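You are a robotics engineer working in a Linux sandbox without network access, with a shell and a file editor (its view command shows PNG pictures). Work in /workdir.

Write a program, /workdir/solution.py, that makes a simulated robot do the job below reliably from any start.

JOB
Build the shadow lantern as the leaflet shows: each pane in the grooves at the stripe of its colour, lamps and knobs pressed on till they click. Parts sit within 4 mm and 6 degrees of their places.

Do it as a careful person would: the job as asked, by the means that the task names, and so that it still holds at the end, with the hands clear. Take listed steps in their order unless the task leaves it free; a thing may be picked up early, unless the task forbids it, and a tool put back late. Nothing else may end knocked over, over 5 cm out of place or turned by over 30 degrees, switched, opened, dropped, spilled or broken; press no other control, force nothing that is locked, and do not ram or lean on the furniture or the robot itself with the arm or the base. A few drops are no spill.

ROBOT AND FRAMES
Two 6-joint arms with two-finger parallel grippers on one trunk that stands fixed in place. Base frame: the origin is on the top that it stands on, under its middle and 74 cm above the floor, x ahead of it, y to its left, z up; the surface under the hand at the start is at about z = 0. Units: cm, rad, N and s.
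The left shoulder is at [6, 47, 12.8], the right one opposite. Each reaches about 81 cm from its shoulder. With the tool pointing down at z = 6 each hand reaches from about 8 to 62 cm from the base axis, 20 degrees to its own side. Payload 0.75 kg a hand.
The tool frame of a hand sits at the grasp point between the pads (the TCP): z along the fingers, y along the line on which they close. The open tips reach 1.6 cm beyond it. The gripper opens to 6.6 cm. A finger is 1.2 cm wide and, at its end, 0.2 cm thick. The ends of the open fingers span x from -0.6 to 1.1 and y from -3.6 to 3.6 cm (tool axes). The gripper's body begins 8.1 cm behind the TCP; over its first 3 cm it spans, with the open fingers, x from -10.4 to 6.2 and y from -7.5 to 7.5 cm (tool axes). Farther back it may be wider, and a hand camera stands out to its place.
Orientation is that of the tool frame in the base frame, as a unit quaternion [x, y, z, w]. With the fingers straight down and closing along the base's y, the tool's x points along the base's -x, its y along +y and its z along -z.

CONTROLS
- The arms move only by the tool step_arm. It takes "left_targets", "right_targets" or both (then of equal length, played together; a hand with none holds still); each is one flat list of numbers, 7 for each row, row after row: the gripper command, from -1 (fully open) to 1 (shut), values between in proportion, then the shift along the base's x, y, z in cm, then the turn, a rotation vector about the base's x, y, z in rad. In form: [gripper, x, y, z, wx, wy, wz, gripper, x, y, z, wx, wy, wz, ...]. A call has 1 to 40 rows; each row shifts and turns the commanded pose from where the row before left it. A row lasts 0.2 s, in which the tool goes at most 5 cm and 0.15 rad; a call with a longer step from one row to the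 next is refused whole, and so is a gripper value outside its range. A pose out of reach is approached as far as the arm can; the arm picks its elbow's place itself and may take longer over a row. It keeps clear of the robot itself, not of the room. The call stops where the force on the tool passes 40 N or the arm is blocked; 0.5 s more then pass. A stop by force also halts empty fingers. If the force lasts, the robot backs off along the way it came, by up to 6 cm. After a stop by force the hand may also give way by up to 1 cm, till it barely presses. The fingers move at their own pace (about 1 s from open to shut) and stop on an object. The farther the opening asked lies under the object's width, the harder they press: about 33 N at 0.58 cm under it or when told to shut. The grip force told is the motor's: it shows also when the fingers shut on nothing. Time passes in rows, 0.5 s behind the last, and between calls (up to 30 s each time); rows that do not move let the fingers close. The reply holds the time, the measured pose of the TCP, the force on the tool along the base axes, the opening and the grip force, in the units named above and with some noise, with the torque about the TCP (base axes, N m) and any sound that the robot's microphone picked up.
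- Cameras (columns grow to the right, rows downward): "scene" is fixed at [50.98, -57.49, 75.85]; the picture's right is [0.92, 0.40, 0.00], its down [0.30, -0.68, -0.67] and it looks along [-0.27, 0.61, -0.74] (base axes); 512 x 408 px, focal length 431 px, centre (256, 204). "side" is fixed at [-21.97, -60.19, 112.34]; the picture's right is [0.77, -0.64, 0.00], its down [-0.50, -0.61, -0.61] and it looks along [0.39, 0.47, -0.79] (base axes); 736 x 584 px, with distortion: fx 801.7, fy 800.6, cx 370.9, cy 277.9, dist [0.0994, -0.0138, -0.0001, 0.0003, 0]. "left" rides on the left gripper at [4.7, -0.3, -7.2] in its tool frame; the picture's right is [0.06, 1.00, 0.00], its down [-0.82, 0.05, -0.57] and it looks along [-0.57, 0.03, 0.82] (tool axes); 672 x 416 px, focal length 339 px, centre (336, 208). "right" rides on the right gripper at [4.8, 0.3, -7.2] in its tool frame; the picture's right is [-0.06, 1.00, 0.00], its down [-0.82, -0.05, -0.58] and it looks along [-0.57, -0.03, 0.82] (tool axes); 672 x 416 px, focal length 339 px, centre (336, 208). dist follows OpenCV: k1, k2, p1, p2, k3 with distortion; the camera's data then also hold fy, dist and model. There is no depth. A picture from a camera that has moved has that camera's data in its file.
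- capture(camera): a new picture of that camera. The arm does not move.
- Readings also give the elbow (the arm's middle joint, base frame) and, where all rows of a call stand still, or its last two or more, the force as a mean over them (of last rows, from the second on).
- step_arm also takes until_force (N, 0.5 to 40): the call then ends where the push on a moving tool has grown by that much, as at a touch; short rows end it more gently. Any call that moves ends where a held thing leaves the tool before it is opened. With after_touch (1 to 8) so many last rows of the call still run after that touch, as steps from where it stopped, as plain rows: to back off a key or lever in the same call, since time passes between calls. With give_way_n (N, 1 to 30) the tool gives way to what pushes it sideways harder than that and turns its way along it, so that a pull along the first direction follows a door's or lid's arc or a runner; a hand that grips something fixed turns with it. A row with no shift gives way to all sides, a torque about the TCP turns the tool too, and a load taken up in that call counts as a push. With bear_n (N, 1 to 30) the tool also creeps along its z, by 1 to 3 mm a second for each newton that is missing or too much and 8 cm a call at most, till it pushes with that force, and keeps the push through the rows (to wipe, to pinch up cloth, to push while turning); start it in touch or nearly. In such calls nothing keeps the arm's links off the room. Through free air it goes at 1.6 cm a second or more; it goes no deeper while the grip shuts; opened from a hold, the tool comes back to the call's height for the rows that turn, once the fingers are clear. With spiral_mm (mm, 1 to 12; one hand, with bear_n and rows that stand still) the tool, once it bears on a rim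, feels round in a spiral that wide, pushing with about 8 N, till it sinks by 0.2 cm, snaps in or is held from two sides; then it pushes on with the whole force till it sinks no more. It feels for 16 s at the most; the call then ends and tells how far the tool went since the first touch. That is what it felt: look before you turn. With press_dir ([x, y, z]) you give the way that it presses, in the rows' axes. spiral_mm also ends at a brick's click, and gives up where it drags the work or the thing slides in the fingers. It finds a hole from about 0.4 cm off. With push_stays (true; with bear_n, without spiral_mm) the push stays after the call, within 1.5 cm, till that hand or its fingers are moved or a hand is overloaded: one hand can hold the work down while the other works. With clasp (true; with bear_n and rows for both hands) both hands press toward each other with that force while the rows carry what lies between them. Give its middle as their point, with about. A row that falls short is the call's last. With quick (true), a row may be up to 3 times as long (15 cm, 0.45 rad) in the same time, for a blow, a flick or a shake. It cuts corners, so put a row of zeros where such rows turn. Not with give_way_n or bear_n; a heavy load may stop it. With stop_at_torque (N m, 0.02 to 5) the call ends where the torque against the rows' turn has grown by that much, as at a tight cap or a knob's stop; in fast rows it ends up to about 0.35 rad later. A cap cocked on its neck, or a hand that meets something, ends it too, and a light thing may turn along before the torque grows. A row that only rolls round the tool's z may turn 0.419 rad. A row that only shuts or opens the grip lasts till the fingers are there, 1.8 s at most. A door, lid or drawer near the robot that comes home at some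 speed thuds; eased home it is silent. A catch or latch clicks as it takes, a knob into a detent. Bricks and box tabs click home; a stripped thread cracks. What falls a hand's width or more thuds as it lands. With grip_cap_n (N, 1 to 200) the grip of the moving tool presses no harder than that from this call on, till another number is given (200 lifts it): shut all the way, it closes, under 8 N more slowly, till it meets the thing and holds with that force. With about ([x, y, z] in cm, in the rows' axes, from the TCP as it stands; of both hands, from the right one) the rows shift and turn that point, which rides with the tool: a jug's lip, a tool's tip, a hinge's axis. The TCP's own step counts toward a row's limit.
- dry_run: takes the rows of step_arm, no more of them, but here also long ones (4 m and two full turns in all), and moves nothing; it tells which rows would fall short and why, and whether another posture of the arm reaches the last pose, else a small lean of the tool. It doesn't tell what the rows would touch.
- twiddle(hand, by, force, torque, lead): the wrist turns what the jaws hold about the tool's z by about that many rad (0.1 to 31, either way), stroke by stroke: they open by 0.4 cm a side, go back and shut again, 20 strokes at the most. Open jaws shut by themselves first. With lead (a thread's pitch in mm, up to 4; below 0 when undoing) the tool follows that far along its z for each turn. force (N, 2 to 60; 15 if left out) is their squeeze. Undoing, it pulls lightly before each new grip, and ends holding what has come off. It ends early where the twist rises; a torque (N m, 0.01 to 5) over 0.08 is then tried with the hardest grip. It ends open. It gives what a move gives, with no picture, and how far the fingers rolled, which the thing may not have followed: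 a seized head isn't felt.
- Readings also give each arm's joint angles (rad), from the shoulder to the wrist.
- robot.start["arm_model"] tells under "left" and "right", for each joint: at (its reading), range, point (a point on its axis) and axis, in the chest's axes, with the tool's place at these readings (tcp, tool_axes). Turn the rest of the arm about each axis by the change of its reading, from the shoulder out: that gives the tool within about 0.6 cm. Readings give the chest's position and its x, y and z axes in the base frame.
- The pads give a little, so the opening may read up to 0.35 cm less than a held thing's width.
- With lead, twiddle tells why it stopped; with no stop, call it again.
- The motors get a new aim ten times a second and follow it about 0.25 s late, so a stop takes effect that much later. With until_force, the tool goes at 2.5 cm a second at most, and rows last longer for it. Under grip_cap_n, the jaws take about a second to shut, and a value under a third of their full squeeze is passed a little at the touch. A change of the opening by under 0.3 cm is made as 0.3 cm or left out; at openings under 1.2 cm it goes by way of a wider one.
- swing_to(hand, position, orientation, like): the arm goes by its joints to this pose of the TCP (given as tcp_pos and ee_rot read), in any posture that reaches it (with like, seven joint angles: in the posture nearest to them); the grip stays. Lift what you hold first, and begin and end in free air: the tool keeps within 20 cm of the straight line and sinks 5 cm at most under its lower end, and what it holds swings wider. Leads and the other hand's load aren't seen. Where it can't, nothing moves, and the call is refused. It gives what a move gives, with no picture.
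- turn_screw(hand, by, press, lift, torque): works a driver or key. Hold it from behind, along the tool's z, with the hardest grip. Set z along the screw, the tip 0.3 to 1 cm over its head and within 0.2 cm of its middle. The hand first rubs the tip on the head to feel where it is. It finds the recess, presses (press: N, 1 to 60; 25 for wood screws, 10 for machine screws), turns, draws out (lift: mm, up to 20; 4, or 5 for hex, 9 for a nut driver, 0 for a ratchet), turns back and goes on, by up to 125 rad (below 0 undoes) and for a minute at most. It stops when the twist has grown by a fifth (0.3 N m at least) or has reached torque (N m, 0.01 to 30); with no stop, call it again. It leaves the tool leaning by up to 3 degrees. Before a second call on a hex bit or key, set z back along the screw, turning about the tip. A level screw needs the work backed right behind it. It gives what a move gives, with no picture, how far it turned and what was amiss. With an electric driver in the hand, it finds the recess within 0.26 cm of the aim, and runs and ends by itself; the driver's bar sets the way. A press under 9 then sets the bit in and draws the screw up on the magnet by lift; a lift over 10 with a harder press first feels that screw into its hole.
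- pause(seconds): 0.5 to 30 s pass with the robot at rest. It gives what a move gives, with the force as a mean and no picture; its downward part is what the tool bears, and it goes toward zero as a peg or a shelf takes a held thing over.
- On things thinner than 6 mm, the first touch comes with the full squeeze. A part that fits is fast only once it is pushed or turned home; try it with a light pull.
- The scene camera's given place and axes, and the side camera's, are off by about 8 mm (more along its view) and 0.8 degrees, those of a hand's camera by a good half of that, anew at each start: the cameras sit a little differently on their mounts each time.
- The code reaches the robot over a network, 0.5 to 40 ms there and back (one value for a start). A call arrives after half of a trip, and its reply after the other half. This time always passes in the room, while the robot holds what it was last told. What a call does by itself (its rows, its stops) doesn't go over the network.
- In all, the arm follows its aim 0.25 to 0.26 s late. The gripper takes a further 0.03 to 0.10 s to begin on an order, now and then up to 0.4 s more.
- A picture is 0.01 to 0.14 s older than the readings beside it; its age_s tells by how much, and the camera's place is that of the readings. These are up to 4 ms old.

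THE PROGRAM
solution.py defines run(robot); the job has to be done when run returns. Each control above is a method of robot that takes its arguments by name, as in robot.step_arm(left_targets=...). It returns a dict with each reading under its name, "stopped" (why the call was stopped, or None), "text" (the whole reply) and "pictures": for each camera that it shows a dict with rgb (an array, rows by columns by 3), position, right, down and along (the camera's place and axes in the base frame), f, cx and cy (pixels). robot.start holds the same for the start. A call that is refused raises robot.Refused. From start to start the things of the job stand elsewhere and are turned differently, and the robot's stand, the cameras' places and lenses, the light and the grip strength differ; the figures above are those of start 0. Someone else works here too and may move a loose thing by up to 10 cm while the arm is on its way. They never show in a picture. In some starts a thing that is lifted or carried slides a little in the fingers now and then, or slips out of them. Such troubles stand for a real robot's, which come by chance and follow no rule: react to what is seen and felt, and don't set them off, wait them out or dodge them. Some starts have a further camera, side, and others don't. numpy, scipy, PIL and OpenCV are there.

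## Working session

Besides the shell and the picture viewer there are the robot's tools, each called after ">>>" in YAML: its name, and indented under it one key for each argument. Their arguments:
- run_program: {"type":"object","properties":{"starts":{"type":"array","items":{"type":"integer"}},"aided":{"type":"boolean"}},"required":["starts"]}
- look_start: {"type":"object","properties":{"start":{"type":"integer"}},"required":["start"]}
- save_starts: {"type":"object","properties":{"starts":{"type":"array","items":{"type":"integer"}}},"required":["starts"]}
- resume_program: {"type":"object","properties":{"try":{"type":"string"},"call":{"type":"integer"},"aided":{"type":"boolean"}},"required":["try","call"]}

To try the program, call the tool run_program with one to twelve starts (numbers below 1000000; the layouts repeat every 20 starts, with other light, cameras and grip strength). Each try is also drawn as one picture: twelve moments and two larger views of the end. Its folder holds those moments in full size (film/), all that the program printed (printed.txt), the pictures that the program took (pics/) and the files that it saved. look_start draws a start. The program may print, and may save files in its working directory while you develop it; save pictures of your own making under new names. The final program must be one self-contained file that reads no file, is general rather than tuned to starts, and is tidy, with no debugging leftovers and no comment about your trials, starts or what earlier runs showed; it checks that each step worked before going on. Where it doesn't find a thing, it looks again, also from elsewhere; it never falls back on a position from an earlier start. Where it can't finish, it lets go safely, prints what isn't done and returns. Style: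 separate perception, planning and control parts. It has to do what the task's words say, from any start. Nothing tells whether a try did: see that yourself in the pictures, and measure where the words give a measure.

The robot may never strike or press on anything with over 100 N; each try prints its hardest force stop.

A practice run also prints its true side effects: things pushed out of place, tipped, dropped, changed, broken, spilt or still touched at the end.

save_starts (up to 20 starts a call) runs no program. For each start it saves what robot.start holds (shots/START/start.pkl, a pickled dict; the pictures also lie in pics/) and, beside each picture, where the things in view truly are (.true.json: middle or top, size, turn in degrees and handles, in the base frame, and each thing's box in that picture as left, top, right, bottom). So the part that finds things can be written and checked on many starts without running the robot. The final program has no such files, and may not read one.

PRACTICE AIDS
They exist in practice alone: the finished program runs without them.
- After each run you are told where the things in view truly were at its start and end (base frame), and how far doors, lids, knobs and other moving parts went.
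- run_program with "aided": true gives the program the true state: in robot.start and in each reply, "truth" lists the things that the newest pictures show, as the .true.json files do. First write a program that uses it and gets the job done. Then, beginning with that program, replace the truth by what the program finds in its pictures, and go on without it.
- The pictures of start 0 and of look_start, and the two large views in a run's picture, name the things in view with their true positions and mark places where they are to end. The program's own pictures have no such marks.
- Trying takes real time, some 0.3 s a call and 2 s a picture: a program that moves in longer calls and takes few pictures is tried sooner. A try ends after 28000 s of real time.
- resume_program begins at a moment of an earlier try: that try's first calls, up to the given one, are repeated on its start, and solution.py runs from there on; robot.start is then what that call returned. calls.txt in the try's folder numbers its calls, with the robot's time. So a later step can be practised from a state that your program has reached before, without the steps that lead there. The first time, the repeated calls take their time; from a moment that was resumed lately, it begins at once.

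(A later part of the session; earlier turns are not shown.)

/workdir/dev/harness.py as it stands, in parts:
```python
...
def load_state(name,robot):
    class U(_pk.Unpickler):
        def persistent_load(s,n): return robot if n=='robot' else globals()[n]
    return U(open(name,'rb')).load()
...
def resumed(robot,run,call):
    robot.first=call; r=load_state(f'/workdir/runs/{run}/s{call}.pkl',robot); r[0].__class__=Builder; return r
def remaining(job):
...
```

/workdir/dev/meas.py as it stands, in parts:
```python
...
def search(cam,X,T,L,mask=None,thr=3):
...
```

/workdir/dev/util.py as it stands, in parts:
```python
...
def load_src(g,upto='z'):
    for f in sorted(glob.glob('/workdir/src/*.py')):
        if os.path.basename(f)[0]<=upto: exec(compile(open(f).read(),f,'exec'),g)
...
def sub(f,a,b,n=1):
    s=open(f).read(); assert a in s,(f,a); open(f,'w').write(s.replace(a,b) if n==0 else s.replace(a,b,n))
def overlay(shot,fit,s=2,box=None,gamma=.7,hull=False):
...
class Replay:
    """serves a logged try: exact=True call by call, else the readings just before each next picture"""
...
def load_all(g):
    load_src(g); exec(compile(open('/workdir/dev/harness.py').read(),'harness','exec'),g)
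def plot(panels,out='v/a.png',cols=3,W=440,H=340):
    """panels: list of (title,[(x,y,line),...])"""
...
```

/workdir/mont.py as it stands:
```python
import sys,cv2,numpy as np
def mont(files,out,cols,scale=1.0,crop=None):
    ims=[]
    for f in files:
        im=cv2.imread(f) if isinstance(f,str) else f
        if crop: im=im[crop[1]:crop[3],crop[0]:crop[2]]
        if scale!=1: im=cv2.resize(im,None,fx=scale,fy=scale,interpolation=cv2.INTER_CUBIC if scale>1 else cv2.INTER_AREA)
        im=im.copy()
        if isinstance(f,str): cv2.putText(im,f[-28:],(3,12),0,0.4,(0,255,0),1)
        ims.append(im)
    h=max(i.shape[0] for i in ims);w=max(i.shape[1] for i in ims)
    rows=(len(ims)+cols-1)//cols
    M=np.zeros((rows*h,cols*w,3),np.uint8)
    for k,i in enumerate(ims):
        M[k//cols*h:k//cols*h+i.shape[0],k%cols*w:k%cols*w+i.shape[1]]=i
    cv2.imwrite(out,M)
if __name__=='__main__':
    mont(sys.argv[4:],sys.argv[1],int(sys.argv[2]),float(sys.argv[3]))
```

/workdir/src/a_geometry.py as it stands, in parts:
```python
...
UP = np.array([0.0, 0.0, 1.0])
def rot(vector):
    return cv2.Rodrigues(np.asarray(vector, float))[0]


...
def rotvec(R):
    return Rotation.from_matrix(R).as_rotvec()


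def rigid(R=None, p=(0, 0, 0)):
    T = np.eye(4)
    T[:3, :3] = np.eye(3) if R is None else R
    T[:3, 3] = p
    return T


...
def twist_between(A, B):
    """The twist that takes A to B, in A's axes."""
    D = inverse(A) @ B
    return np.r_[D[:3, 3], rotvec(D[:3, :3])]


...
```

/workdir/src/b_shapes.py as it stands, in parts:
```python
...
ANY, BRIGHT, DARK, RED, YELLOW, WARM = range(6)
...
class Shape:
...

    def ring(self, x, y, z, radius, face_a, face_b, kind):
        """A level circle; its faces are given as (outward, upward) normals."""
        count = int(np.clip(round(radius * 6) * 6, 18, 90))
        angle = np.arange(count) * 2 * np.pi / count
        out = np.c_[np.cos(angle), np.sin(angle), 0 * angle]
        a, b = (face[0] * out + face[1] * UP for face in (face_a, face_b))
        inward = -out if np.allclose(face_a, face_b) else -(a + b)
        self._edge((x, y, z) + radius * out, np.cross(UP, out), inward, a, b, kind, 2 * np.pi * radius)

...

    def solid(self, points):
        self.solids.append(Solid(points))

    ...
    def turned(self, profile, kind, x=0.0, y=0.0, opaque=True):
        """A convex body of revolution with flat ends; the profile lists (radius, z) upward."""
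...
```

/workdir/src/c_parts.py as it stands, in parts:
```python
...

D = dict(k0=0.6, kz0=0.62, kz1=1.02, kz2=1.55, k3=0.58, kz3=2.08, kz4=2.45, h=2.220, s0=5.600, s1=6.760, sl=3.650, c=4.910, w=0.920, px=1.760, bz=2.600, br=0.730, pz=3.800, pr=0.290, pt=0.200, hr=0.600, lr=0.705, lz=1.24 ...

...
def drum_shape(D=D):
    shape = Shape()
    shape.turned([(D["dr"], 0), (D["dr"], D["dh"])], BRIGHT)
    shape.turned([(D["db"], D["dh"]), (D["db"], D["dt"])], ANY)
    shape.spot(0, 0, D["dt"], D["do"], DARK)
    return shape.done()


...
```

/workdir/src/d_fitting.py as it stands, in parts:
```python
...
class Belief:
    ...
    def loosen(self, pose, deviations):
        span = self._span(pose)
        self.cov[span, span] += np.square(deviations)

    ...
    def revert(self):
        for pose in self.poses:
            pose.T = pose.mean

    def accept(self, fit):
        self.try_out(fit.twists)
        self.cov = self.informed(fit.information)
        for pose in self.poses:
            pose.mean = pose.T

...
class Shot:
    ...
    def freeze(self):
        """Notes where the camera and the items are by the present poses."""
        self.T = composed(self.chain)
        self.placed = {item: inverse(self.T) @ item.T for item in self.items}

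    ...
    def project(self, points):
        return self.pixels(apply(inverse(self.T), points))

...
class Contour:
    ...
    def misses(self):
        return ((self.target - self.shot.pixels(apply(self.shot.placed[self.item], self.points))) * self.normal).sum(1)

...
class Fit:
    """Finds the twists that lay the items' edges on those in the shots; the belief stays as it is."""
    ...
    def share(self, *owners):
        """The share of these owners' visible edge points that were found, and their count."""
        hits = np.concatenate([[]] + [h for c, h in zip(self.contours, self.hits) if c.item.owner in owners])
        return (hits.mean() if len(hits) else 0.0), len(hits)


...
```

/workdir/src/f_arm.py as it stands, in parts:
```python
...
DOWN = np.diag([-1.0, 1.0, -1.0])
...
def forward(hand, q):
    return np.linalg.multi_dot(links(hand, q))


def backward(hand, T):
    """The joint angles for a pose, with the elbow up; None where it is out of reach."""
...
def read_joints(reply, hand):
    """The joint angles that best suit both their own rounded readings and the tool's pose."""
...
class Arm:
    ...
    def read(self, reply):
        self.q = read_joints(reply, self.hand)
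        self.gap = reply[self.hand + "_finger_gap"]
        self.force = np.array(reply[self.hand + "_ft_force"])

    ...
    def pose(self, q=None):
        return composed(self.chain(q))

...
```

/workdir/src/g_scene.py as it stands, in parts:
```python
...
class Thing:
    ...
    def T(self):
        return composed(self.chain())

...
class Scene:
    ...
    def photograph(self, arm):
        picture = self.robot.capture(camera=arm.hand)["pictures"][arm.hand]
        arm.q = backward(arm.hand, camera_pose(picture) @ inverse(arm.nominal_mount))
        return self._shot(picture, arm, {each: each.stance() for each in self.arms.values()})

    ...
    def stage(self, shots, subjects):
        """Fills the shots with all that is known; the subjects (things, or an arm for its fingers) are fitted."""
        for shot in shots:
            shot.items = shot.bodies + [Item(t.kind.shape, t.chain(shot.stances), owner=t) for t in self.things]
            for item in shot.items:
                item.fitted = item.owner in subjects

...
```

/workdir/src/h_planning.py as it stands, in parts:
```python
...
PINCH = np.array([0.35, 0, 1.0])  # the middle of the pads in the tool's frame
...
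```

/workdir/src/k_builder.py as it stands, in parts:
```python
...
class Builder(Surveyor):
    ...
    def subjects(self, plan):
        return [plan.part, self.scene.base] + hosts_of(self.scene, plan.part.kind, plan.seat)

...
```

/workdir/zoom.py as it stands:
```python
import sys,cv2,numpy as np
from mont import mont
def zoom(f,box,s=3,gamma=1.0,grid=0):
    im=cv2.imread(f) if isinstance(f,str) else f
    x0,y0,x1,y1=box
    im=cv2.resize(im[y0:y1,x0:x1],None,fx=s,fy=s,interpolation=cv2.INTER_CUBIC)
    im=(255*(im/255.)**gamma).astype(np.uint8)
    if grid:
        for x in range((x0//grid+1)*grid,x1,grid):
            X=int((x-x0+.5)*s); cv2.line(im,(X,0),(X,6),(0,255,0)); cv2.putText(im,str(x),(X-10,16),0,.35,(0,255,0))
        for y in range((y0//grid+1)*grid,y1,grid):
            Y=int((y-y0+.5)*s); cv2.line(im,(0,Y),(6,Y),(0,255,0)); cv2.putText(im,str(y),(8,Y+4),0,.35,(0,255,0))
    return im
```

```bash
cd /workdir && cat > dev/tailrun.sh <<'EOF'
#!/bin/bash
# last part's log of a try
f=runs/$1/out.txt; n=$(grep -n " cost " $f | tail -${2:-1} | head -1 | cut -d: -f1); tail -n +$n $f | grep -v -E '^\s+(File|~|\^|try:|for kind|self\.|raise )|Traceback' | sed -E 's/ +/ /g; s/\[ /[/g; s/ \]/]/g' | cut -c1-${3:-210}
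EOF
chmod +x dev/tailrun.sh; for s in 0 1; do dev/tailrun.sh 024_start$s; echo; done; dev/tailrun.sh 024_start2 | head -24; dev/tailrun.sh 024_start3
```

```text
post left tilt 35 cost 1.5 [-4.91 4.91 0.6]
 before grasp 1.0 93 [39.429 25.176 8.15]
 grasp error [-0.021 -0.115 0.051 0.001 -0.001 -0.001]
 gap 1.7 error [-0.026 -0.115 0.045 0.001 -0.001 -0.001]
 look left [[0.94, 112.0], [0.0, 0.0]] doubt 0.163 grip [-0.082 0.006 0.128 -0.006 0.025 0.005] off [1.6 2.7 1.2 32.5 -2.8 4.6]
 look right [[0.99, 213.0], [0.93, 369.0]] doubt 0.050 grip [-0.039 0.002 0.062 -0.007 -0.001 0.005] off [0.8 0.9 3.2 8.6 -4.4 6.9]
 look right [[0.99, 219.0], [0.91, 153.0]] doubt 0.040 grip [-0.037 0.002 0.062 -0.006 -0.001 0.007] off [1.6 0.1 5. 4.4 -6.2 4.4]
 look right [[0.98, 209.0], [0.91, 369.0]] doubt 0.027 grip [-0.037 0.001 0.061 -0.005 -0.001 0.007] off [1.3 -0.1 6.2 3.6 -7.3 2.7]
 == over call 169 clock 429.3 true [([35.2, -10.1, 10.3], [2.9, 17.8], 171.0, 0)] mine [35.339 -10.047 10.284] base [([31.0, -4.5, 1.9], [0.0, 3.8], 171.0, 0)]
 peck [0. 0.] hover [-1.5 -2.7 10.1 -7.2 -1.5 -7.5] landed [-0.9 -3.5 1.3 -21. -0.1 10.7] F [-1.5 1.5 2.5]
 peck [-0. 0.] hover [-1.3 -1.1 11.6 -8.6 0.3 -2.1] landed [-0. -5.5 1.1 -26.7 8. 14.6] F [0.5 0.2 12.2]
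 peck [0. -0.4] hover [0.6 1.4 4.4 2.7 2.3 7.3] landed [-0.7 -6.7 0.4 -25.8 -2.3 7.1] F [-1.7 1.8 6.5]
 peck [0.4 0.5] hover [-0.5 0.3 1. 2. 1.9 -1.8] landed [-0.4 -4.8 0.6 -20.2 -1. 8.8] F [3.5 -5.5 9.]
 peck [-0.8 -0.1] hover [-1.5 -1.8 0.6 -4. 0.4 -3.1] landed [-1.3 -3.5 0.6 -16.9 -1.4 6.5] F [2.8 -5.6 7.6]
 look left [[0.64, 116.0], [0.0, 0.0]] doubt 0.199 grip [0.002 0.002 0.052 -0.004 0.019 0.007] off [1.2 2.8 7.7 21.8 -5.7 -1.5]
 look right [[0.25, 208.0], [0.9, 371.0]] doubt 0.191 grip [0.002 0.002 0.052 -0.004 0.019 0.007] off [1.2 2.8 7.7 21.8 -5.7 -1.3]
 peck [0.8 -0.5] hover [0.2 0.8 1.7 4.7 6.3 2.2] landed [0.6 -3.2 1.5 -16.3 0.9 5.5] F [3.1 -4.5 7.2]
 peck [-0.3 1.] hover [0.4 0.3 1.3 -4. 1.6 7.2] landed [0. -3. 1. -15.6 -2.7 4.7] F [4. -4.9 7.2]
 peck [-0.5 -1.] hover [1.4 -0.6 3.3 -0.6 -5. 0.5] landed [0.9 -4.5 0.2 -17.2 -8.2 1.8] F [3.5 -5.9 8.2]
 peck [1.1 0.4] hover [0.9 -0.1 6.8 -5.5 -4.5 0.] landed [0.5 -2.9 -0.6 -13.4 -4.7 -3.8] F [-3.6 5. 2.2]
 peck [-1.2 0.5] hover [-1.2 0.7 5.3 -1.1 1.4 -2.3] landed [-1.6 -3. -1.4 -15.9 2.1 2.4] F [3.5 -6. 6.5]
 look left [[0.47, 113.0], [0.0, 0.0]] doubt 0.302 grip [0.002 0.002 0.052 -0.004 0.019 0.007] off [0.5 -0.1 14.8 -5.7 -5.3 -5.5]
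 look right [[0.16, 211.0], [0.91, 378.0]] doubt 0.295 grip [0.002 0.002 0.053 -0.004 0.019 0.007] off [0.5 -0.1 14.8 -5.6 -5.3 -5.4]
 peck [0.6 -1.2] hover [-0.7 -0.6 1.7 4.4 4.5 -1.8] landed [-1.6 -4.2 -2.2 -11.3 7.7 1.7] F [4.2 -7.3 5.5]
 peck [0.4 1.4] hover [0.3 1.4 -0.8 4. 3.1 -2.2] landed [0.3 -1.1 -3.2 -9.5 0.5 6.3] F [3.3 -5.8 5.1]
 peck [-1.3 -0.7] hover [-0.1 0.5 -3.4 7.2 3.8 5.4] landed [-0.6 -2. -3.9 -4.2 -0.2 -1.9] F [3.6 -5.5 1.7]
 peck [1.5 -0.3] hover [1. -1.4 5.5 -4.4 2.8 -2.2] landed [2.2 -2.8 -4.7 -11.6 -4.5 1.5] F [3.2 -6.4 3.6]
 lower [1.2 -10.4 -6.3 -40.3 -12.3 1.2] F [3.9 -7.5 9.8]
 lower [-0.7 -19.7 -8.6 -69.4 -19.6 -2.5] F [3.7 -6. 10.]
 lower [0.3 -27.1 -11.3 -91.6 -34.4 -8.6] F [3.9 -7.1 9.6]
 lower [-0.7 -31. -13.7 -104. -43.1 -17.4] F [3.1 -7.5 8.1]
 confirm 0.19 267 [0. 0. 0. 0. 0. 0.]
<run_path>.Setback: the post is not seen at its seat


drum right tilt 0 cost 0.0 [0. 0. 5.]
 before grasp 0.98 148 [27.433 -34.388 3.904]
 grasp error [0.04 0.018 -0.013 -0.003 0.002 -0.001]
 gap 5.45 error [0.04 0.002 -0.014 -0.002 0.002 0.001]
 look right [[0.71, 141.0], [1.0, 186.0], [0.0, 0.0]] doubt 0.129 grip [-0.295 -0.032 0.349 0.007 0.015 0.] off [-0.9 -0.2 4.4 -26.8 -1.4 2.7]
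 look left [[0.76, 89.0], [0.85, 148.0], [0.99, 21.0]] doubt 0.119 grip [-0.26 -0.029 0.28 0.006 0.014 0.] off [-0.4 0.5 5.5 -23.4 -3.1 2.3]
 == over call 118 clock 312.4 true [([19.6, -5.1, 11.5], [8.0, 15.0], -53.0, 0)] mine [18.984 -4.664 11.307] base [([19.8, -4.9, 1.9], [0.0, 3.8], -4.0, 0)]
 peck [0. 0.] hover [-1. -0. 0.4 -4.1 5.2 4.7] landed [0.3 2.1 -4.2 11.5 -3.3 0.4] F [1.3 2.2 8.9]
 peck [-0. 0.] hover [0.5 0.6 6.1 6.5 -0.5 1.4] landed [0.1 -0.6 -4.5 8.5 -1.2 1.] F [-0.1 1.4 6.8]
 lower [0.1 0. -16.8 24.7 -6. 0.6] F [0.3 2. 9.1]
 lower [0.3 0.6 -18.3 34.2 -9.2 0.5] F [0.5 1.9 8.7]
 lower [1.3 2.5 -18.7 46.1 -10.8 1.4] F [0.6 2.8 7.8]
 lower [1.8 5. -18.3 58.8 -13.2 0.6] F [0.7 2. 9.5]
<run_path>.Setback: the drum sticks short of its seat


spindle right tilt 0 cost 0.0 [0. 0. 0.6]
 before grasp 0.89 61 [37.206 -34.503 7.055]
 grasp error [0.072 -0.103 -0.047 -0. 0.002 -0.004]
 gap 1.04 error [0.062 -0.001 -0.033 -0.001 0.002 -0.003]
 look right [[0.84, 89.0], [1.0, 238.0]] doubt 0.037 grip [0.045 0. -0.048 -0. 0.001 0.] off [-2.4 -1.4 6.7 -11.2 3.7 -4.1]
 look left [[0.75, 76.0], [0.92, 447.0]] doubt 0.040 grip [-0.035 -0.005 0.058 -0. 0.005 -0.] off [-1.5 -0.8 6. -10.5 4.1 -2.9]
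 look left [[1.0, 64.0], [0.98, 464.0]] doubt 0.032 grip [-0.07 -0.005 0.107 -0.001 0.007 -0.] off [-1.7 -0.6 5.9 -11.7 4.7 -3.]
 == over call 99 clock 270.2 true [([25.0, -3.9, 9.3], [2.9, 15.8], -45.0, 1)] mine [25.317 -3.923 9.244] base [([25.2, -4.0, 1.9], [0.0, 3.8], -95.0, 0)]
 peck [0. 0.] hover [-1.8 -1.2 1.9 -2.4 0.1 4.4] landed [1.5 3.7 0.5 18.2 -9.2 4.3] F [0.5 3.2 13.6]
 peck [-0. 0.] hover [-0. 0.1 4.9 2.9 -2.6 -1.2] landed [1.9 4.6 0.2 24.2 -12. -1.3] F [0.8 2.5 15.4]
 peck [0. -0.4] hover [-1. 0.8 5.3 1.5 1.8 0.1] landed [0.2 4.6 0.2 19.6 -6.1 0.6] F [0.8 3.2 14.8]
 peck [0.4 0.5] hover [-0.7 1.9 3.3 5.5 -0. 2.6] landed [0.1 5.7 0. 24.5 -8.5 4.] F [0.9 2.6 13.8]
 peck [-0.8 -0.1] hover [-2.1 3. 4.8 5.9 0.2 3.7] landed [-1. 5.4 -0.5 20.9 -6.5 3.2] F [-0.9 4.4 15.3]
 look left [[0.25, 66.0], [0.98, 463.0]] doubt 0.164 grip [-0.071 -0.006 0.108 -0.001 0.008 -0.] off [-2. 1.6 10.9 3. -1. 4.3]
 look right [[0.4, 91.0], [0.97, 250.0]] doubt 0.157 grip [-0.071 -0.006 0.108 -0.001 0.008 -0.] off [-2.1 2.9 11.1 3.5 -1. 3.4]
 peck [0.8 -0.5] hover [-2.2 -0.2 4. 0.5 0.3 4.5] landed [1.7 3.7 -0.6 18.1 -8.1 3.1] F [0. 2.6 14.4]
 peck [-0.3 1.] hover [1.7 0.1 4.1 -0.2 0.5 0.3] landed [3.5 4.1 -1. 16.2 -5.5 -1.7] F [0.6 4.5 13.6]
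 peck [-0.5 -1.] hover [1.3 -2.1 1.8 -1.8 1.1 -5.3] landed [3.2 2.2 -0.8 15.7 -7.4 -3.2] F [0.3 3.4 15.]
 peck [1.1 0.4] hover [3.9 -1.1 2.9 0.9 -3.5 -2.4] landed [4.8 3.2 -1.1 17. -5.5 -4.] F [1.2 2.9 14.6]
 peck [-1.2 0.5] hover [2.5 -1. 3.7 -0.3 -0.6 -2.4] landed [3.1 1.1 -1.2 12.6 -8.6 -5.7] F [2. 2. 13.5]
 look left [[0.92, 63.0], [0.98, 464.0]] doubt 0.069 grip [-0.146 -0.006 0.11 0. 0.075 -0.] off [-0.2 -4.2 12.3 -57.6 22.9 -1.6]
 look right [[0.75, 91.0], [1.0, 246.0]] doubt 0.038 grip [-0.152 -0.032 0.108 0.003 0.076 -0.] off [0.2 -3.2 12.3 -59.1 20. -2.6]
 peck [0.6 -1.2] hover [-1. -2.4 1.3 -7.6 4.9 -3.4] landed [1.8 1.8 -1.4 15.1 -7.4 2.5] F [2.4 2.4 12.6]
 peck [0.4 1.4] hover [1.4 1. 4.8 4.7 -1.2 2.] landed [2.5 4.2 -1.6 12.4 -6.9 1.] F [1.6 2.3 12.]
spindle right tilt 15 cost 0.1 [0. 0. 0.6]
 before grasp 0.79 81 [41.35 -31.009 7.065]
 grasp error [0.071 0.173 -0.043 -0.009 0. -0.001]
 gap 1.04 error [0.053 0.101 -0.051 -0.009 -0. -0.002]
 look right [[0.79, 104.0], [1.0, 240.0]] doubt 0.116 grip [-0.15 -0.014 0.157 0.006 0.013 -0.002] off [-0.8 0.5 11.2 -5.1 -3.2 5.8]
 look left [[0.93, 113.0], [0.93, 434.0]] doubt 0.043 grip [-0.133 -0.015 0.153 0.006 0.023 -0.002] off [-0.9 -0.1 12. -15.5 3. 6.8]
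 look left [[0.97, 69.0], [0.96, 416.0]] doubt 0.037 grip [-0.119 -0.017 0.132 0.005 0.019 -0.001] off [-0.8 -0.3 13. -10.1 1.3 6.6]
 look left [[0.98, 112.0], [0.92, 446.0]] doubt 0.033 grip [-0.122 -0.017 0.137 0.005 0.02 -0.001] off [-0.2 -0.7 14.6 -10.8 -0.2 6.3]
 == over call 109 clock 297.6 true [([36.0, -0.8, 10.3], [3.8, 16.7], -49.0, 0)] mine [35.855 -0.437 10.101] base [([36.1, -0.7, 1.9], [0.0, 3.8], 0.0, 0)]
 peck [0. 0.] hover [-2. -1.3 3.6 -4.6 1.8 1.1] landed [2. 3.3 -0.2 13.9 -13.2 0.6] F [0.6 1.6 7.8]
 peck [-0. 0.] hover [0.5 -0.5 3.7 1.1 -4.6 -0.3] landed [2.2 2.6 0.1 13.3 -10.7 -1.6] F [0.3 0.7 7.6]
 peck [0. -0.4] hover [1. -0.4 4.7 3.6 -2.8 -5.] landed [3. 2.8 -0.2 16.2 -12.1 5.9] F [0.4 2.7 7.6]
 peck [0.4 0.5] hover [2.3 -0.3 7.8 3.9 -3.6 -6.] landed [4.4 3.9 -0.7 14.7 -10.4 -1.] F [3.1 3.8 10.6]
 peck [-0.8 -0.1] hover [-0.3 -0.9 0. -2.7 0.3 -1.2] landed [3. 4. -1.6 15.2 -11.5 -1.9] F [1.4 3.2 9.3]
 look left [[0.37, 114.0], [0.92, 451.0]] doubt 0.162 grip [-0.122 -0.017 0.137 0.005 0.02 -0.001] off [1.1 2.1 12.1 4.4 -1.6 -1.6]
 look right [[0.6, 104.0], [1.0, 232.0]] doubt 0.105 grip [-0.119 -0.033 0.119 0.008 0.03 -0.002] off [0.9 0.3 12.1 -2.6 -0.9 -1.7]
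 peck [0.8 -0.5] hover [-1.1 -1.8 0.2 -11.2 4.4 -1.] landed [1. 1.9 -2.2 9.7 -3.3 0.9] F [1.2 3.2 7.5]
 peck [-0.3 1.] hover [0.2 -0.6 2.3 -0.5 0.9 1.8] landed [1.9 2.1 -2.7 10.5 -5.9 -0.6] F [0.1 0.5 6.3]
 peck [-0.5 -1.] hover [-0.2 -0.7 2.6 -0.2 0.9 2.1] landed [1.6 1.9 -3.6 11.9 -6.7 -0.6] F [1.6 3.7 9.]
 peck [1.1 0.4] hover [0.8 1.4 6.5 3. 0.5 3.6] landed [1. 1.6 -4.3 8.1 -2.9 2.5] F [1.3 0.7 5.1]
 peck [-1.2 0.5] hover [-0.2 -1. 1.2 -1.7 2.3 -4.4] landed [-0. -0.2 -4.5 2.8 -0.2 -1.1] F [-0.3 -0.9 5.4]
 lower [3.5 6.7 -6.2 30.5 -16.5 1.8] F [2.9 5.2 12.3]
 lower [7. 13.1 -8.2 53.5 -31.1 0.1] F [2.3 4.3 10.4]
 lower [9.5 17. -9.7 67.8 -41.4 -1.3] F [2.1 1.9 7.7]
 lower [12. 20.1 -10.8 80.9 -51.8 -1.8] F [1.9 2.4 7.6]
<run_path>.Setback: the spindle sticks short of its seat
```

```bash
cd /workdir && cat > dev/k6.py <<'EOF'
from util import *; load_src(globals())
def calls(run,h):
    st,log=pickle.load(open(f'runs/{run}/log.pkl','rb')); T=rigid(DOWN,st[h+'_tcp_pos']); out=[]; q=read_joints(st,h)
    for n,name,kw,rep in log:
        if name!='step_arm' or h+'_targets' not in kw: continue
        rows=np.reshape(kw[h+'_targets'],(-1,7))
        for r in rows: T=rigid(rot(r[4:])@T[:3,:3],T[:3,3]+r[1:4])
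        q2=read_joints(rep,h); M=forward(h,q2)
        out.append(dict(n=n,rows=rows,c=backward(h,T),q=q2,dq=q2-q,T=T,M=M,e=np.r_[10*(M[:3,3]-T[:3,3]),1e3*rotvec(M[:3,:3]@T[:3,:3].T)],F=rep[h+'_ft_force'],t=rep['clock'])); q=q2
    return out
if __name__=='__main__':
    P=[]
    for run in ('024_start2','024_start0'):
        C=calls(run,'right' if run[-1]=='2' else 'left'); C=[c for c in C if abs(c['F'][2])<4]
        for js in ((0,1,2),(3,4,5)):
            P.append((f'{run} cmd-q mrad joints {js}',[([c['n'] for c in C],[1e3*(c['c'][j]-c['q'][j]) for c in C],1) for j in js]))
    plot(P,cols=2,W=660,H=330)
EOF
python3 dev/k6.py
```

```text
(no output)
```

View /workdir/v/a.png

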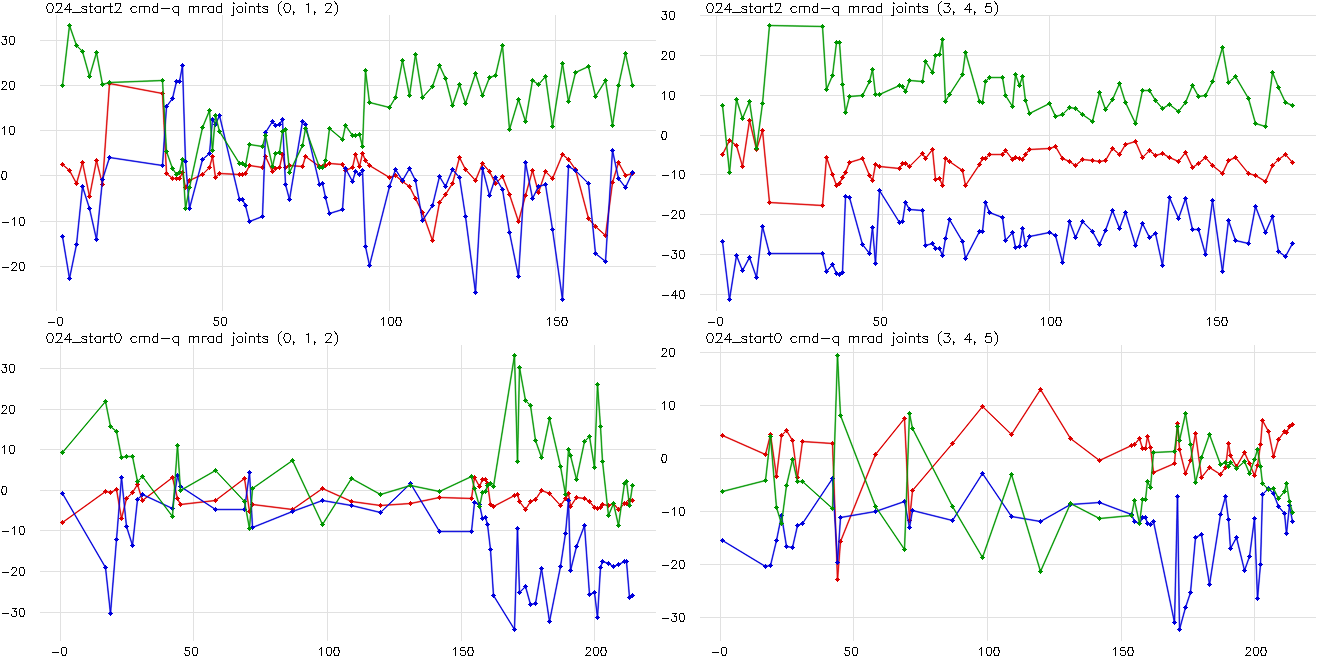

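```bash
cd /workdir && cat > dev/k7.py <<'EOF'
from k6 import *
C=[c for c in calls(sys.argv[1],sys.argv[2]) if int(sys.argv[3])<=c['n']<=int(sys.argv[4])]; q0=C[0]['q']
for c in C: print(c['n'],len(c['rows']),'cmd',(1e3*(c['c']-q0)).round().astype(int),'q',(1e3*(c['q']-q0)).round().astype(int),'e',(1e3*(c['c']-c['q'])).round().astype(int),'F',c['F'])
EOF
python3 dev/k7.py 024_start2 right 92 128; python3 dev/k7.py 024_start2 right 10 35
```

```text
92 8 cmd [  5   1   7  -6 -24  15] q [0 0 0 0 0 0] e [  5   1   7  -6 -24  15] F [-0.8, -0.1, -0.3]
93 26 cmd [ 767  451 -724    1  261   -2] q [ 764  467 -747    6  289  -11] e [  3 -16  23  -5 -28   9] F [-2.1, -1.6, -1.5]
94 9 cmd [ 766  445 -603    1  144   -5] q [ 764  465 -619    5  169  -11] e [  2 -20  16  -4 -25   5] F [1.1, 3.3, 0.3]
100 7 cmd [ 764  448 -570    1  109  -10] q [ 764  451 -585    4  133  -18] e [  0  -2  15  -3 -24   8] F [1.0, 1.4, 1.3]
101 6 cmd [ 761  458 -549    1   77  -10] q [ 762  447 -575    4  104  -20] e [ -2  10  27  -3 -27  10] F [0.5, 3.2, 13.6]
102 8 cmd [ 762  451 -576    1  111  -10] q [ 762  449 -593    4  136  -14] e [  0   2  17  -3 -25   5] F [0.3, 0.2, 1.2]
103 6 cmd [ 762  461 -550    2   77  -10] q [ 763  444 -569    4   94  -14] e [ -1  16  19  -3 -17   4] F [0.8, 2.5, 15.4]
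104 9 cmd [ 762  452 -575    2  111  -11] q [ 763  453 -600    8  143  -16] e [ -1  -1  25  -6 -32   5] F [0.5, 2.1, 1.1]
105 7 cmd [ 761  459 -544    1   74  -11] q [ 764  449 -576    8  103  -16] e [ -3  10  33  -7 -29   4] F [0.8, 3.2, 14.8]
106 9 cmd [ 761  455 -577    1  111  -11] q [ 763  454 -595    8  132  -18] e [ -2   2  18  -7 -22   7] F [-0.3, 2.9, 0.6]
107 6 cmd [ 760  464 -552    0   79  -11] q [ 765  447 -572    8   96  -18] e [ -5  17  20  -7 -17   7] F [0.9, 2.6, 13.8]
108 9 cmd [ 762  453 -573    0  111   -9] q [ 767  454 -600    8  137  -16] e [ -5  -1  27  -8 -26   7] F [-0.6, 1.5, 2.0]
109 6 cmd [ 758  459 -542   -4   77   -9] q [ 766  449 -574    8  100  -15] e [ -8  10  32 -12 -23   6] F [-0.9, 4.4, 15.3]
110 7 cmd [ 758  440 -596   -1  136  -10] q [ 766  449 -614    6  157  -16] e [ -8 -10  17  -6 -22   5] F [-1.8, -0.6, -1.2]
113 5 cmd [ 751  443 -571   -1  113  -15] q [ 765  450 -591    6  137  -18] e [-14  -7  20  -7 -24   3] F [-0.8, 3.3, 1.1]
114 6 cmd [ 747  461 -547   -1   79  -13] q [ 761  450 -575    6  102  -20] e [-14  11  29  -6 -23   7] F [0.0, 2.6, 14.4]
115 9 cmd [ 752  457 -579   -1  115  -10] q [ 758  457 -604    6  143  -21] e [ -6   0  24  -7 -28  11] F [-0.6, 2.1, 2.5]
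116 6 cmd [ 756  464 -550   -1   80   -7] q [ 757  457 -586    7  108  -20] e [ -1   7  35  -8 -28  13] F [0.6, 4.5, 13.6]
117 9 cmd [ 753  450 -567   -1  110  -10] q [ 757  453 -589    6  134  -16] e [ -4  -2  21  -7 -24   6] F [1.6, 3.2, 2.8]
118 6 cmd [ 757  456 -541   -1   77  -10] q [ 757  450 -575    5  104  -18] e [ -1   6  34  -6 -27   8] F [0.3, 3.4, 15.0]
119 9 cmd [ 753  456 -579   -1  115  -12] q [ 755  455 -595    3  134  -21] e [ -2   2  16  -4 -19   9] F [0.5, 2.3, 1.2]
120 6 cmd [ 757  465 -555    3   83  -11] q [ 754  455 -583    8  106  -21] e [  3   9  27  -5 -23  10] F [1.2, 2.9, 14.6]
121 9 cmd [ 760  455 -578    0  116   -7] q [ 756  455 -598    5  139  -20] e [  4   0  20  -5 -24  13] F [-0.2, 0.8, 1.8]
122 6 cmd [ 766  461 -550    0   81   -3] q [ 758  449 -572    3  104  -14] e [  8  12  22  -3 -23  11] F [2.0, 2.0, 13.5]
123 7 cmd [ 761  441 -602    0  139   -8] q [ 760  449 -618    3  158  -16] e [  1  -9  16  -2 -20   8] F [0.7, 1.4, -0.3]
126 6 cmd [ 759  377 -483    8   13  -13] q [ 760  403 -506   10   40  -16] e [ -1 -26  23  -2 -28   3] F [2.2, 4.0, 0.1]
127 5 cmd [ 758  402 -457    4  -25  -16] q [ 759  395 -484    8    0  -23] e [  0   7  27  -4 -25   7] F [2.4, 2.4, 12.6]
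128 9 cmd [ 761  402 -495    4   14  -12] q [ 758  400 -513   10   36  -23] e [  3   2  18  -6 -22  11] F [-0.1, 0.7, 2.0]
10 24 cmd [ -5  -7  22   4 -31   8] q [0 0 0 0 0 0] e [ -5  -7  22   4 -31   8] F [-0.6, 0.0, -0.6]
12 30 cmd [ -784   304  -285   336   -76 -2471] q [ -787   318  -313   340   -40 -2467] e [  3 -14  27  -4 -36  -3] F [-0.4, 0.5, 1.0]
14 30 cmd [264 131 -92   8 -66  24] q [ 265  132 -112    7  -43   16] e [ -2  -1  20   1 -23   8] F [0.6, -0.4, 0.9]
16 18 cmd [   -6  -298   197   189  -364 -1348] q [  -27  -302   176   206  -335 -1376] e [ 20   4  21 -17 -30  27] F [-0.3, -1.3, 0.7]
32 1 cmd [   -6  -298   197   189  -364 -1348] q [  -25  -301   176   206  -335 -1376] e [ 18   2  21 -18 -30  27] F [-0.1, 1.3, 0.9]
33 14 cmd [ 101  235  366   -7 -687 -353] q [ 101  220  361   -1 -652 -365] e [  1  15   5  -6 -34  12] F [0.8, 0.3, -0.6]
35 9 cmd [  66  341  397  -10 -829 -357] q [  66  323  395    0 -797 -371] e [ -1  17   2 -10 -33  15] F [0.0, -0.1, -0.9]
```

```bash
cd /workdir && cat > dev/v1.py <<'EOF'
from util import *; load_all(globals())
# v1.py RUN CALL [n] : overlay of the state dumped at CALL on the last n pictures before it
def shots_at(run,call,n):
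    r=Replay(run); job,plan=load_state(f'runs/{run}/s{call}.pkl',r); sc=job.scene; first=int(re.search(r'call (\d+)',open(f'runs/{run}/out.txt').read()).group(1))
    off=0 if r.log[0][1]!='x' and len(r.log)>=call and os.path.exists(f'runs/{run}/pics/000_left.png') else None
    caps=[i for i in sorted(r.file) if i<call][-n:]; shots=[]
    for i in caps:
        j=i
        while r.log[j][1]=='capture': j-=1
        for a in sc.arms.values(): a.read(r.log[j][3])
        r.k=i; cam=r.log[i][2]['camera']; shots.append(sc.photograph(sc.arms[cam]))
    return job,plan,shots
def crop(shot,fit,p,half,s):
    u=shot.project(p); u=np.clip(u,half,shot.size-half); return overlay(shot,fit,s,(u[0]-half,u[1]-half,u[0]+half,u[1]+half))
if __name__=='__main__':
    job,plan,shots=shots_at(sys.argv[1],int(sys.argv[2]),int(sys.argv[3])); sc=job.scene
    sc.stage(shots,job.subjects(plan)); fit=Fit(sc.belief,shots,(2,)); sc.belief.revert()
    for s in shots: s.freeze()
    half=int(sys.argv[4]) if len(sys.argv)>4 else 160
    mont([crop(s,fit,plan.part.middle,half,320/half) for s in shots],'v/a.png',2)
EOF
python3 dev/v1.py 024_start1 118 2 200
```

```text
(no output)
```

View /workdir/v/a.png

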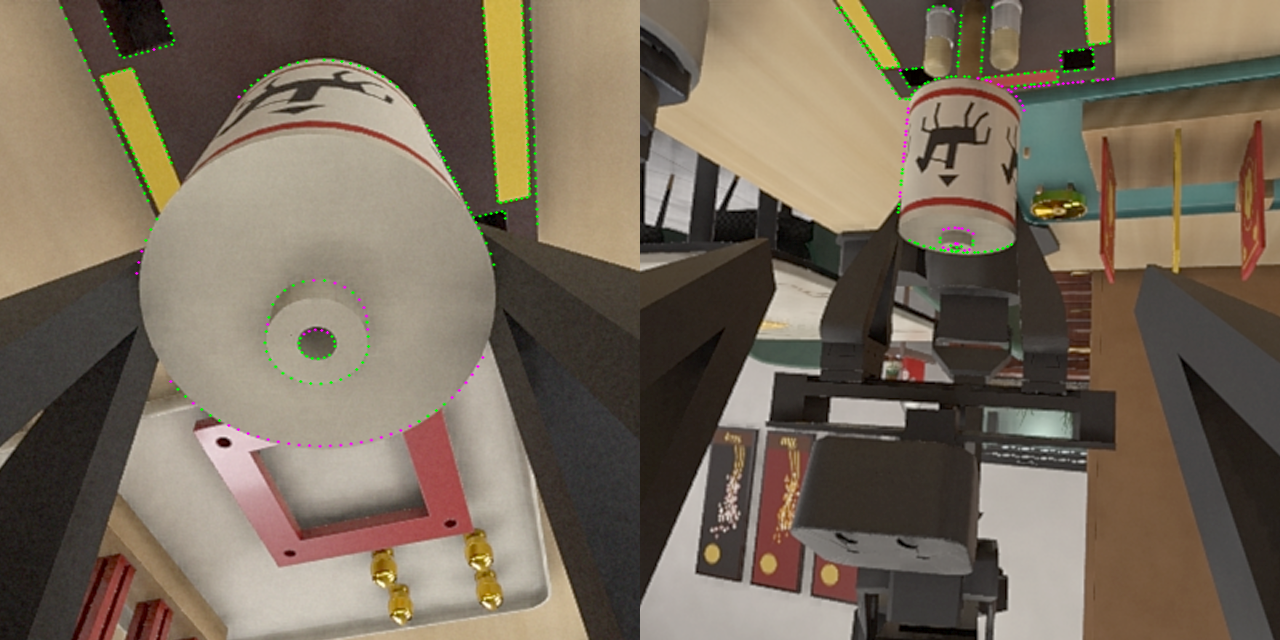

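```bash
cd /workdir && cat dev/m3.py; grep -n "^def \|^class " dev/meas.py; grep -h "== over" runs/024_start[01]/out.txt | cut -c1-60
```

```text
from util import *; from meas import *
G={}; load_src(G); D=G['D']
P='runs/013_start0/pics/'
cams=[Cam(P+f+'.png') for f in ('155_left','172_left','061_left')]
R=rz(171); O=np.array([31.1,-4.4,0])
def model(Q,eye,k):
    e=(eye-O)@R; h=D['h']; L=[]
    for s in (1,-1):
        L+=rect(s*D['s0'],s*D['s1'],-D['sl'],D['sl'],h)+rect(-D['sl'],D['sl'],s*D['s0'],s*D['s1'],h)
        for t in (1,-1): L+=rect(s*D['c']-D['w'],s*D['c']+D['w'],t*D['c']-D['w'],t*D['c']+D['w'],h,5)
    L+=circ(0,0,h,Q['hr'],12)
    if Q.get('all'):
        x=Q['px']
        for x in (x,-x)[:2 if k==2 else 1]:
            L+=arc(x,0,h,Q['br'],e,True)+sil(x,0,2.75,3.55,Q['pr'],e)+arc(x,0,Q['bz'],Q['br2'],e,False)
        if k<2:
            x,y,z=-Q['px']+Q['dx'],Q['dy'],Q['z']
            L+=arc(x,y,z,Q['lr'],e,True)+sil(x,y,z+.1,z+1.1,Q['lr'],e)+arc(x,y,z+Q['lz'],Q['lr'],e,True)+sil(x,y,z+1.4,z+2.3,Q['lb'],e)+arc(x,y,z+Q['lt'],.42,e,False,6,.8)
    X,T=cat(L); return X@R.T+O,T@R.T
Q=dict(hr=.6,px=1.76,br=.75,br2=.68,bz=2.6,pr=.3,dx=0,dy=0,z=2.85,lr=.7,lz=1.25,lb=.67,lt=2.8)
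for c in cams: coarse(c,*model(Q,c.pose()[1],0),rng=60)
fit(cams,model,Q,['hr'],(6,4,3,2))
Q['all']=1
fit(cams,model,Q,[k for k in Q if k!='all'],(2,1.5,1.5,1.5))
ims=[]
for k,c in enumerate(cams):
    u=c.proj(O+[0,0,3.5]).astype(int); ims.append(draw(c,model(Q,c.pose()[1],k)[0],5,(u[0]-50,u[1]-45,u[0]+50,u[1]+65)))
mont(ims,'v/a.png',3)
5:def rz(d): return Rot.from_euler('z',d,degrees=True).as_matrix()
6:class Cam:
28:def seg(a,b,n=12,m=0.08):
31:def rect(x0,x1,y0,y1,z,n=10):
34:def circ(x,y,z,r,n=24,a0=0,a1=2*np.pi):
37:def sil(x,y,z0,z1,r,eye,n=6,r1=None):
40:def arc(x,y,z,r,eye,near,n=12,cut=0.15):
43:def cat(L): return np.vstack([l[0] for l in L]),np.vstack([l[1] for l in L])
44:def search(cam,X,T,L,mask=None,thr=3):
57:def fit(cams,model,P,free,Ls=(4,3,2,2),camsig=(1,.1),verbose=True,fixcam=False):
79:def draw(cam,X,s=2,box=None,gamma=.7):
85:def coarse(cam,X,T,rng=45,blur=2):
  == over call 46 clock 176.9 true [([32.9, -4.7, 6.0], [4.6
  == over call 73 clock 231.9 true [([29.5, -4.1, 6.1], [4.7
  == over call 99 clock 282.2 true [([30.9, -4.5, 9.3], [2.8
  == over call 121 clock 325.8 true [([30.8, -4.3, 11.2], [7
  == over call 143 clock 367.9 true [([30.9, -4.3, 14.3], [1
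  == over call 169 clock 429.3 true [([35.2, -10.1, 10.3], [
  == over call 43 clock 163.7 true [([21.5, -5.1, 6.0], [4.6
  == over call 69 clock 208.6 true [([18.0, -4.6, 6.0], [4.6
  == over call 96 clock 266.3 true [([19.9, -4.7, 9.8], [3.3
  == over call 118 clock 312.4 true [([19.6, -5.1, 11.5], [8
```

```bash
cd /workdir && python3 - <<'EOF'
import sys; sys.path.insert(0,'dev')
from util import sub
sub('src/b_shapes.py','''    def ring(self, x, y, z, radius, face_a, face_b, kind):''','''    def ring(self, x, y, z, radius, face_a, face_b, kind, inward=None):''')
sub('src/b_shapes.py','''        inward = -out if np.allclose(face_a, face_b) else -(a + b)
''','''        if inward is None:
            inward = -out if np.allclose(face_a, face_b) else -(a + b)
''')
sub('src/b_shapes.py','''    def solid(self, points):''','''    def band(self, low, high, radius, kind):
        for z, inward in ((low, UP), (high, -UP)):
            self.ring(0, 0, z, radius, (1, 0), (1, 0), kind, inward)

    def solid(self, points):''')
sub('src/c_parts.py','''    shape.turned([(D["dr"], 0), (D["dr"], D["dh"])], BRIGHT)
''','''    shape.turned([(D["dr"], 0), (D["dr"], D["dh"])], ANY)
    shape.band(D["d1"], D["d1"] + D["dw"], D["dr"], RED)
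    shape.band(D["d2"], D["d2"] + D["dw"], D["dr"], RED)
''')
sub('src/c_parts.py','d1=0.400, d2=5.800','d1=0.400, d2=5.700, dw=0.300')
EOF
cat > dev/m4.py <<'EOF'
from v1 import *
# m4.py KINDVAR shapefn par,par,.. run run ... : refit dimensions on all dumped states of that kind
kind=globals()[sys.argv[1]]; make=lambda Q: eval(sys.argv[2],globals(),dict(Q=Q)); names=sys.argv[3].split(','); samples=[]
import v1
for run in sys.argv[4:]:
    cur=None; looks=0
    for l in open(f'runs/{run}/out.txt'):
        if ' cost ' in l: cur=l.startswith(kind.name); looks=0
        looks+=l.startswith('  look')
        m=re.search(r'== (over|done) call (\d+)',l)
        if m and cur:
            job,plan,shots=shots_at(run,int(m.group(2)),looks if m.group(1)=='over' else 2); sc=job.scene
            sc.belief.loosen(plan.part.pose,[.4,.4,.4,.03,.03,.03] if m.group(1)=='over' else [.2,.2,.2,.01,.01,.03]); samples.append([job,plan,shots,None])
def fits(Q,reaches):
    kind.shape=make(Q); out=[]
    for s in samples:
        job,plan,shots,tw=s; sc=job.scene; sc.stage(shots,[plan.part,sc.base]); out.append(Fit(sc.belief,shots,reaches,tw))
    return out
def cost(F):
    return sum(f.strain+sum((c.quality*(1-np.exp(-c.misses()**2/1.5))+(1-c.quality)).mean()*N.setdefault((k,id(c.shot),id(c.item.owner)),len(c))*2 for c in f.contours) for k,f in enumerate(F))
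N={}; Q=dict(D)
for s,f in zip(samples,fits(Q,(6,4,3,2))): s[3]=f.twists
best=cost(fits(Q,(3,2))); print(len(samples),'samples',best)
for step in (.08,.04,.02):
    for n in names:
        for sg in (1,-1):
            moved=False
            while True:
                R=dict(Q); R[n]+=sg*step; F=fits(R,(3,2)); c=cost(F)
                if c>=best: break
                best,Q,moved=c,R,True
                for s,f in zip(samples,F): s[3]=f.twists
            if moved: break
    print(step,round(best),{n:round(Q[n],3) for n in names},flush=True)
F=fits(Q,(3,2)); ims=[]
for (job,plan,shots,_),f in zip(samples,F):
    job.scene.belief.accept(f); print(np.round(f.share(plan.part),2),twist_between(rigid(None,PINCH) if isinstance(plan.part.parent,Arm) else plan.seat,plan.part.pose.T))
    for s in shots:
        s.freeze(); p=plan.part.middle; half=np.clip(s.focal*np.ptp(kind.shape.corners,axis=0).max()*.62/np.linalg.norm(p-s.T[:3,3]),25,200); ims.append(cv2.resize(crop(s,f,p,half,220/half),(440,440)))
mont(ims[:6],'v/a.png',3)
EOF
export OMP_NUM_THREADS=1 OPENBLAS_NUM_THREADS=1; time python3 dev/m4.py DRUM "drum_shape(Q)" d1,d2,dw,dr,dh,db,do,dt 024_start0 024_start1
```

```text
3 samples 1045.542695111383
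0.08 925 {'d1': 0.48, 'd2': 5.62, 'dw': 0.38, 'dr': 2.91, 'dh': 6.48, 'db': 0.8, 'do': 0.28, 'dt': 7.08}
0.04 901 {'d1': 0.44, 'd2': 5.66, 'dw': 0.38, 'dr': 2.91, 'dh': 6.48, 'db': 0.8, 'do': 0.32, 'dt': 7.08}
0.02 875 {'d1': 0.48, 'd2': 5.68, 'dw': 0.38, 'dr': 2.93, 'dh': 6.46, 'db': 0.8, 'do': 0.32, 'dt': 7.06}
[  0.81 346.  ] [-0.027 -0.054  0.345  0.015  0.003 -0.001]
[  0.96 335.  ] [ 0.059 -0.014 -0.322  0.    -0.003  0.   ]
[  0.78 361.  ] [-0.208 -0.041  0.255  0.009  0.002  0.028]
real	0m10.649s
user	0m10.258s
sys	0m0.300s
```

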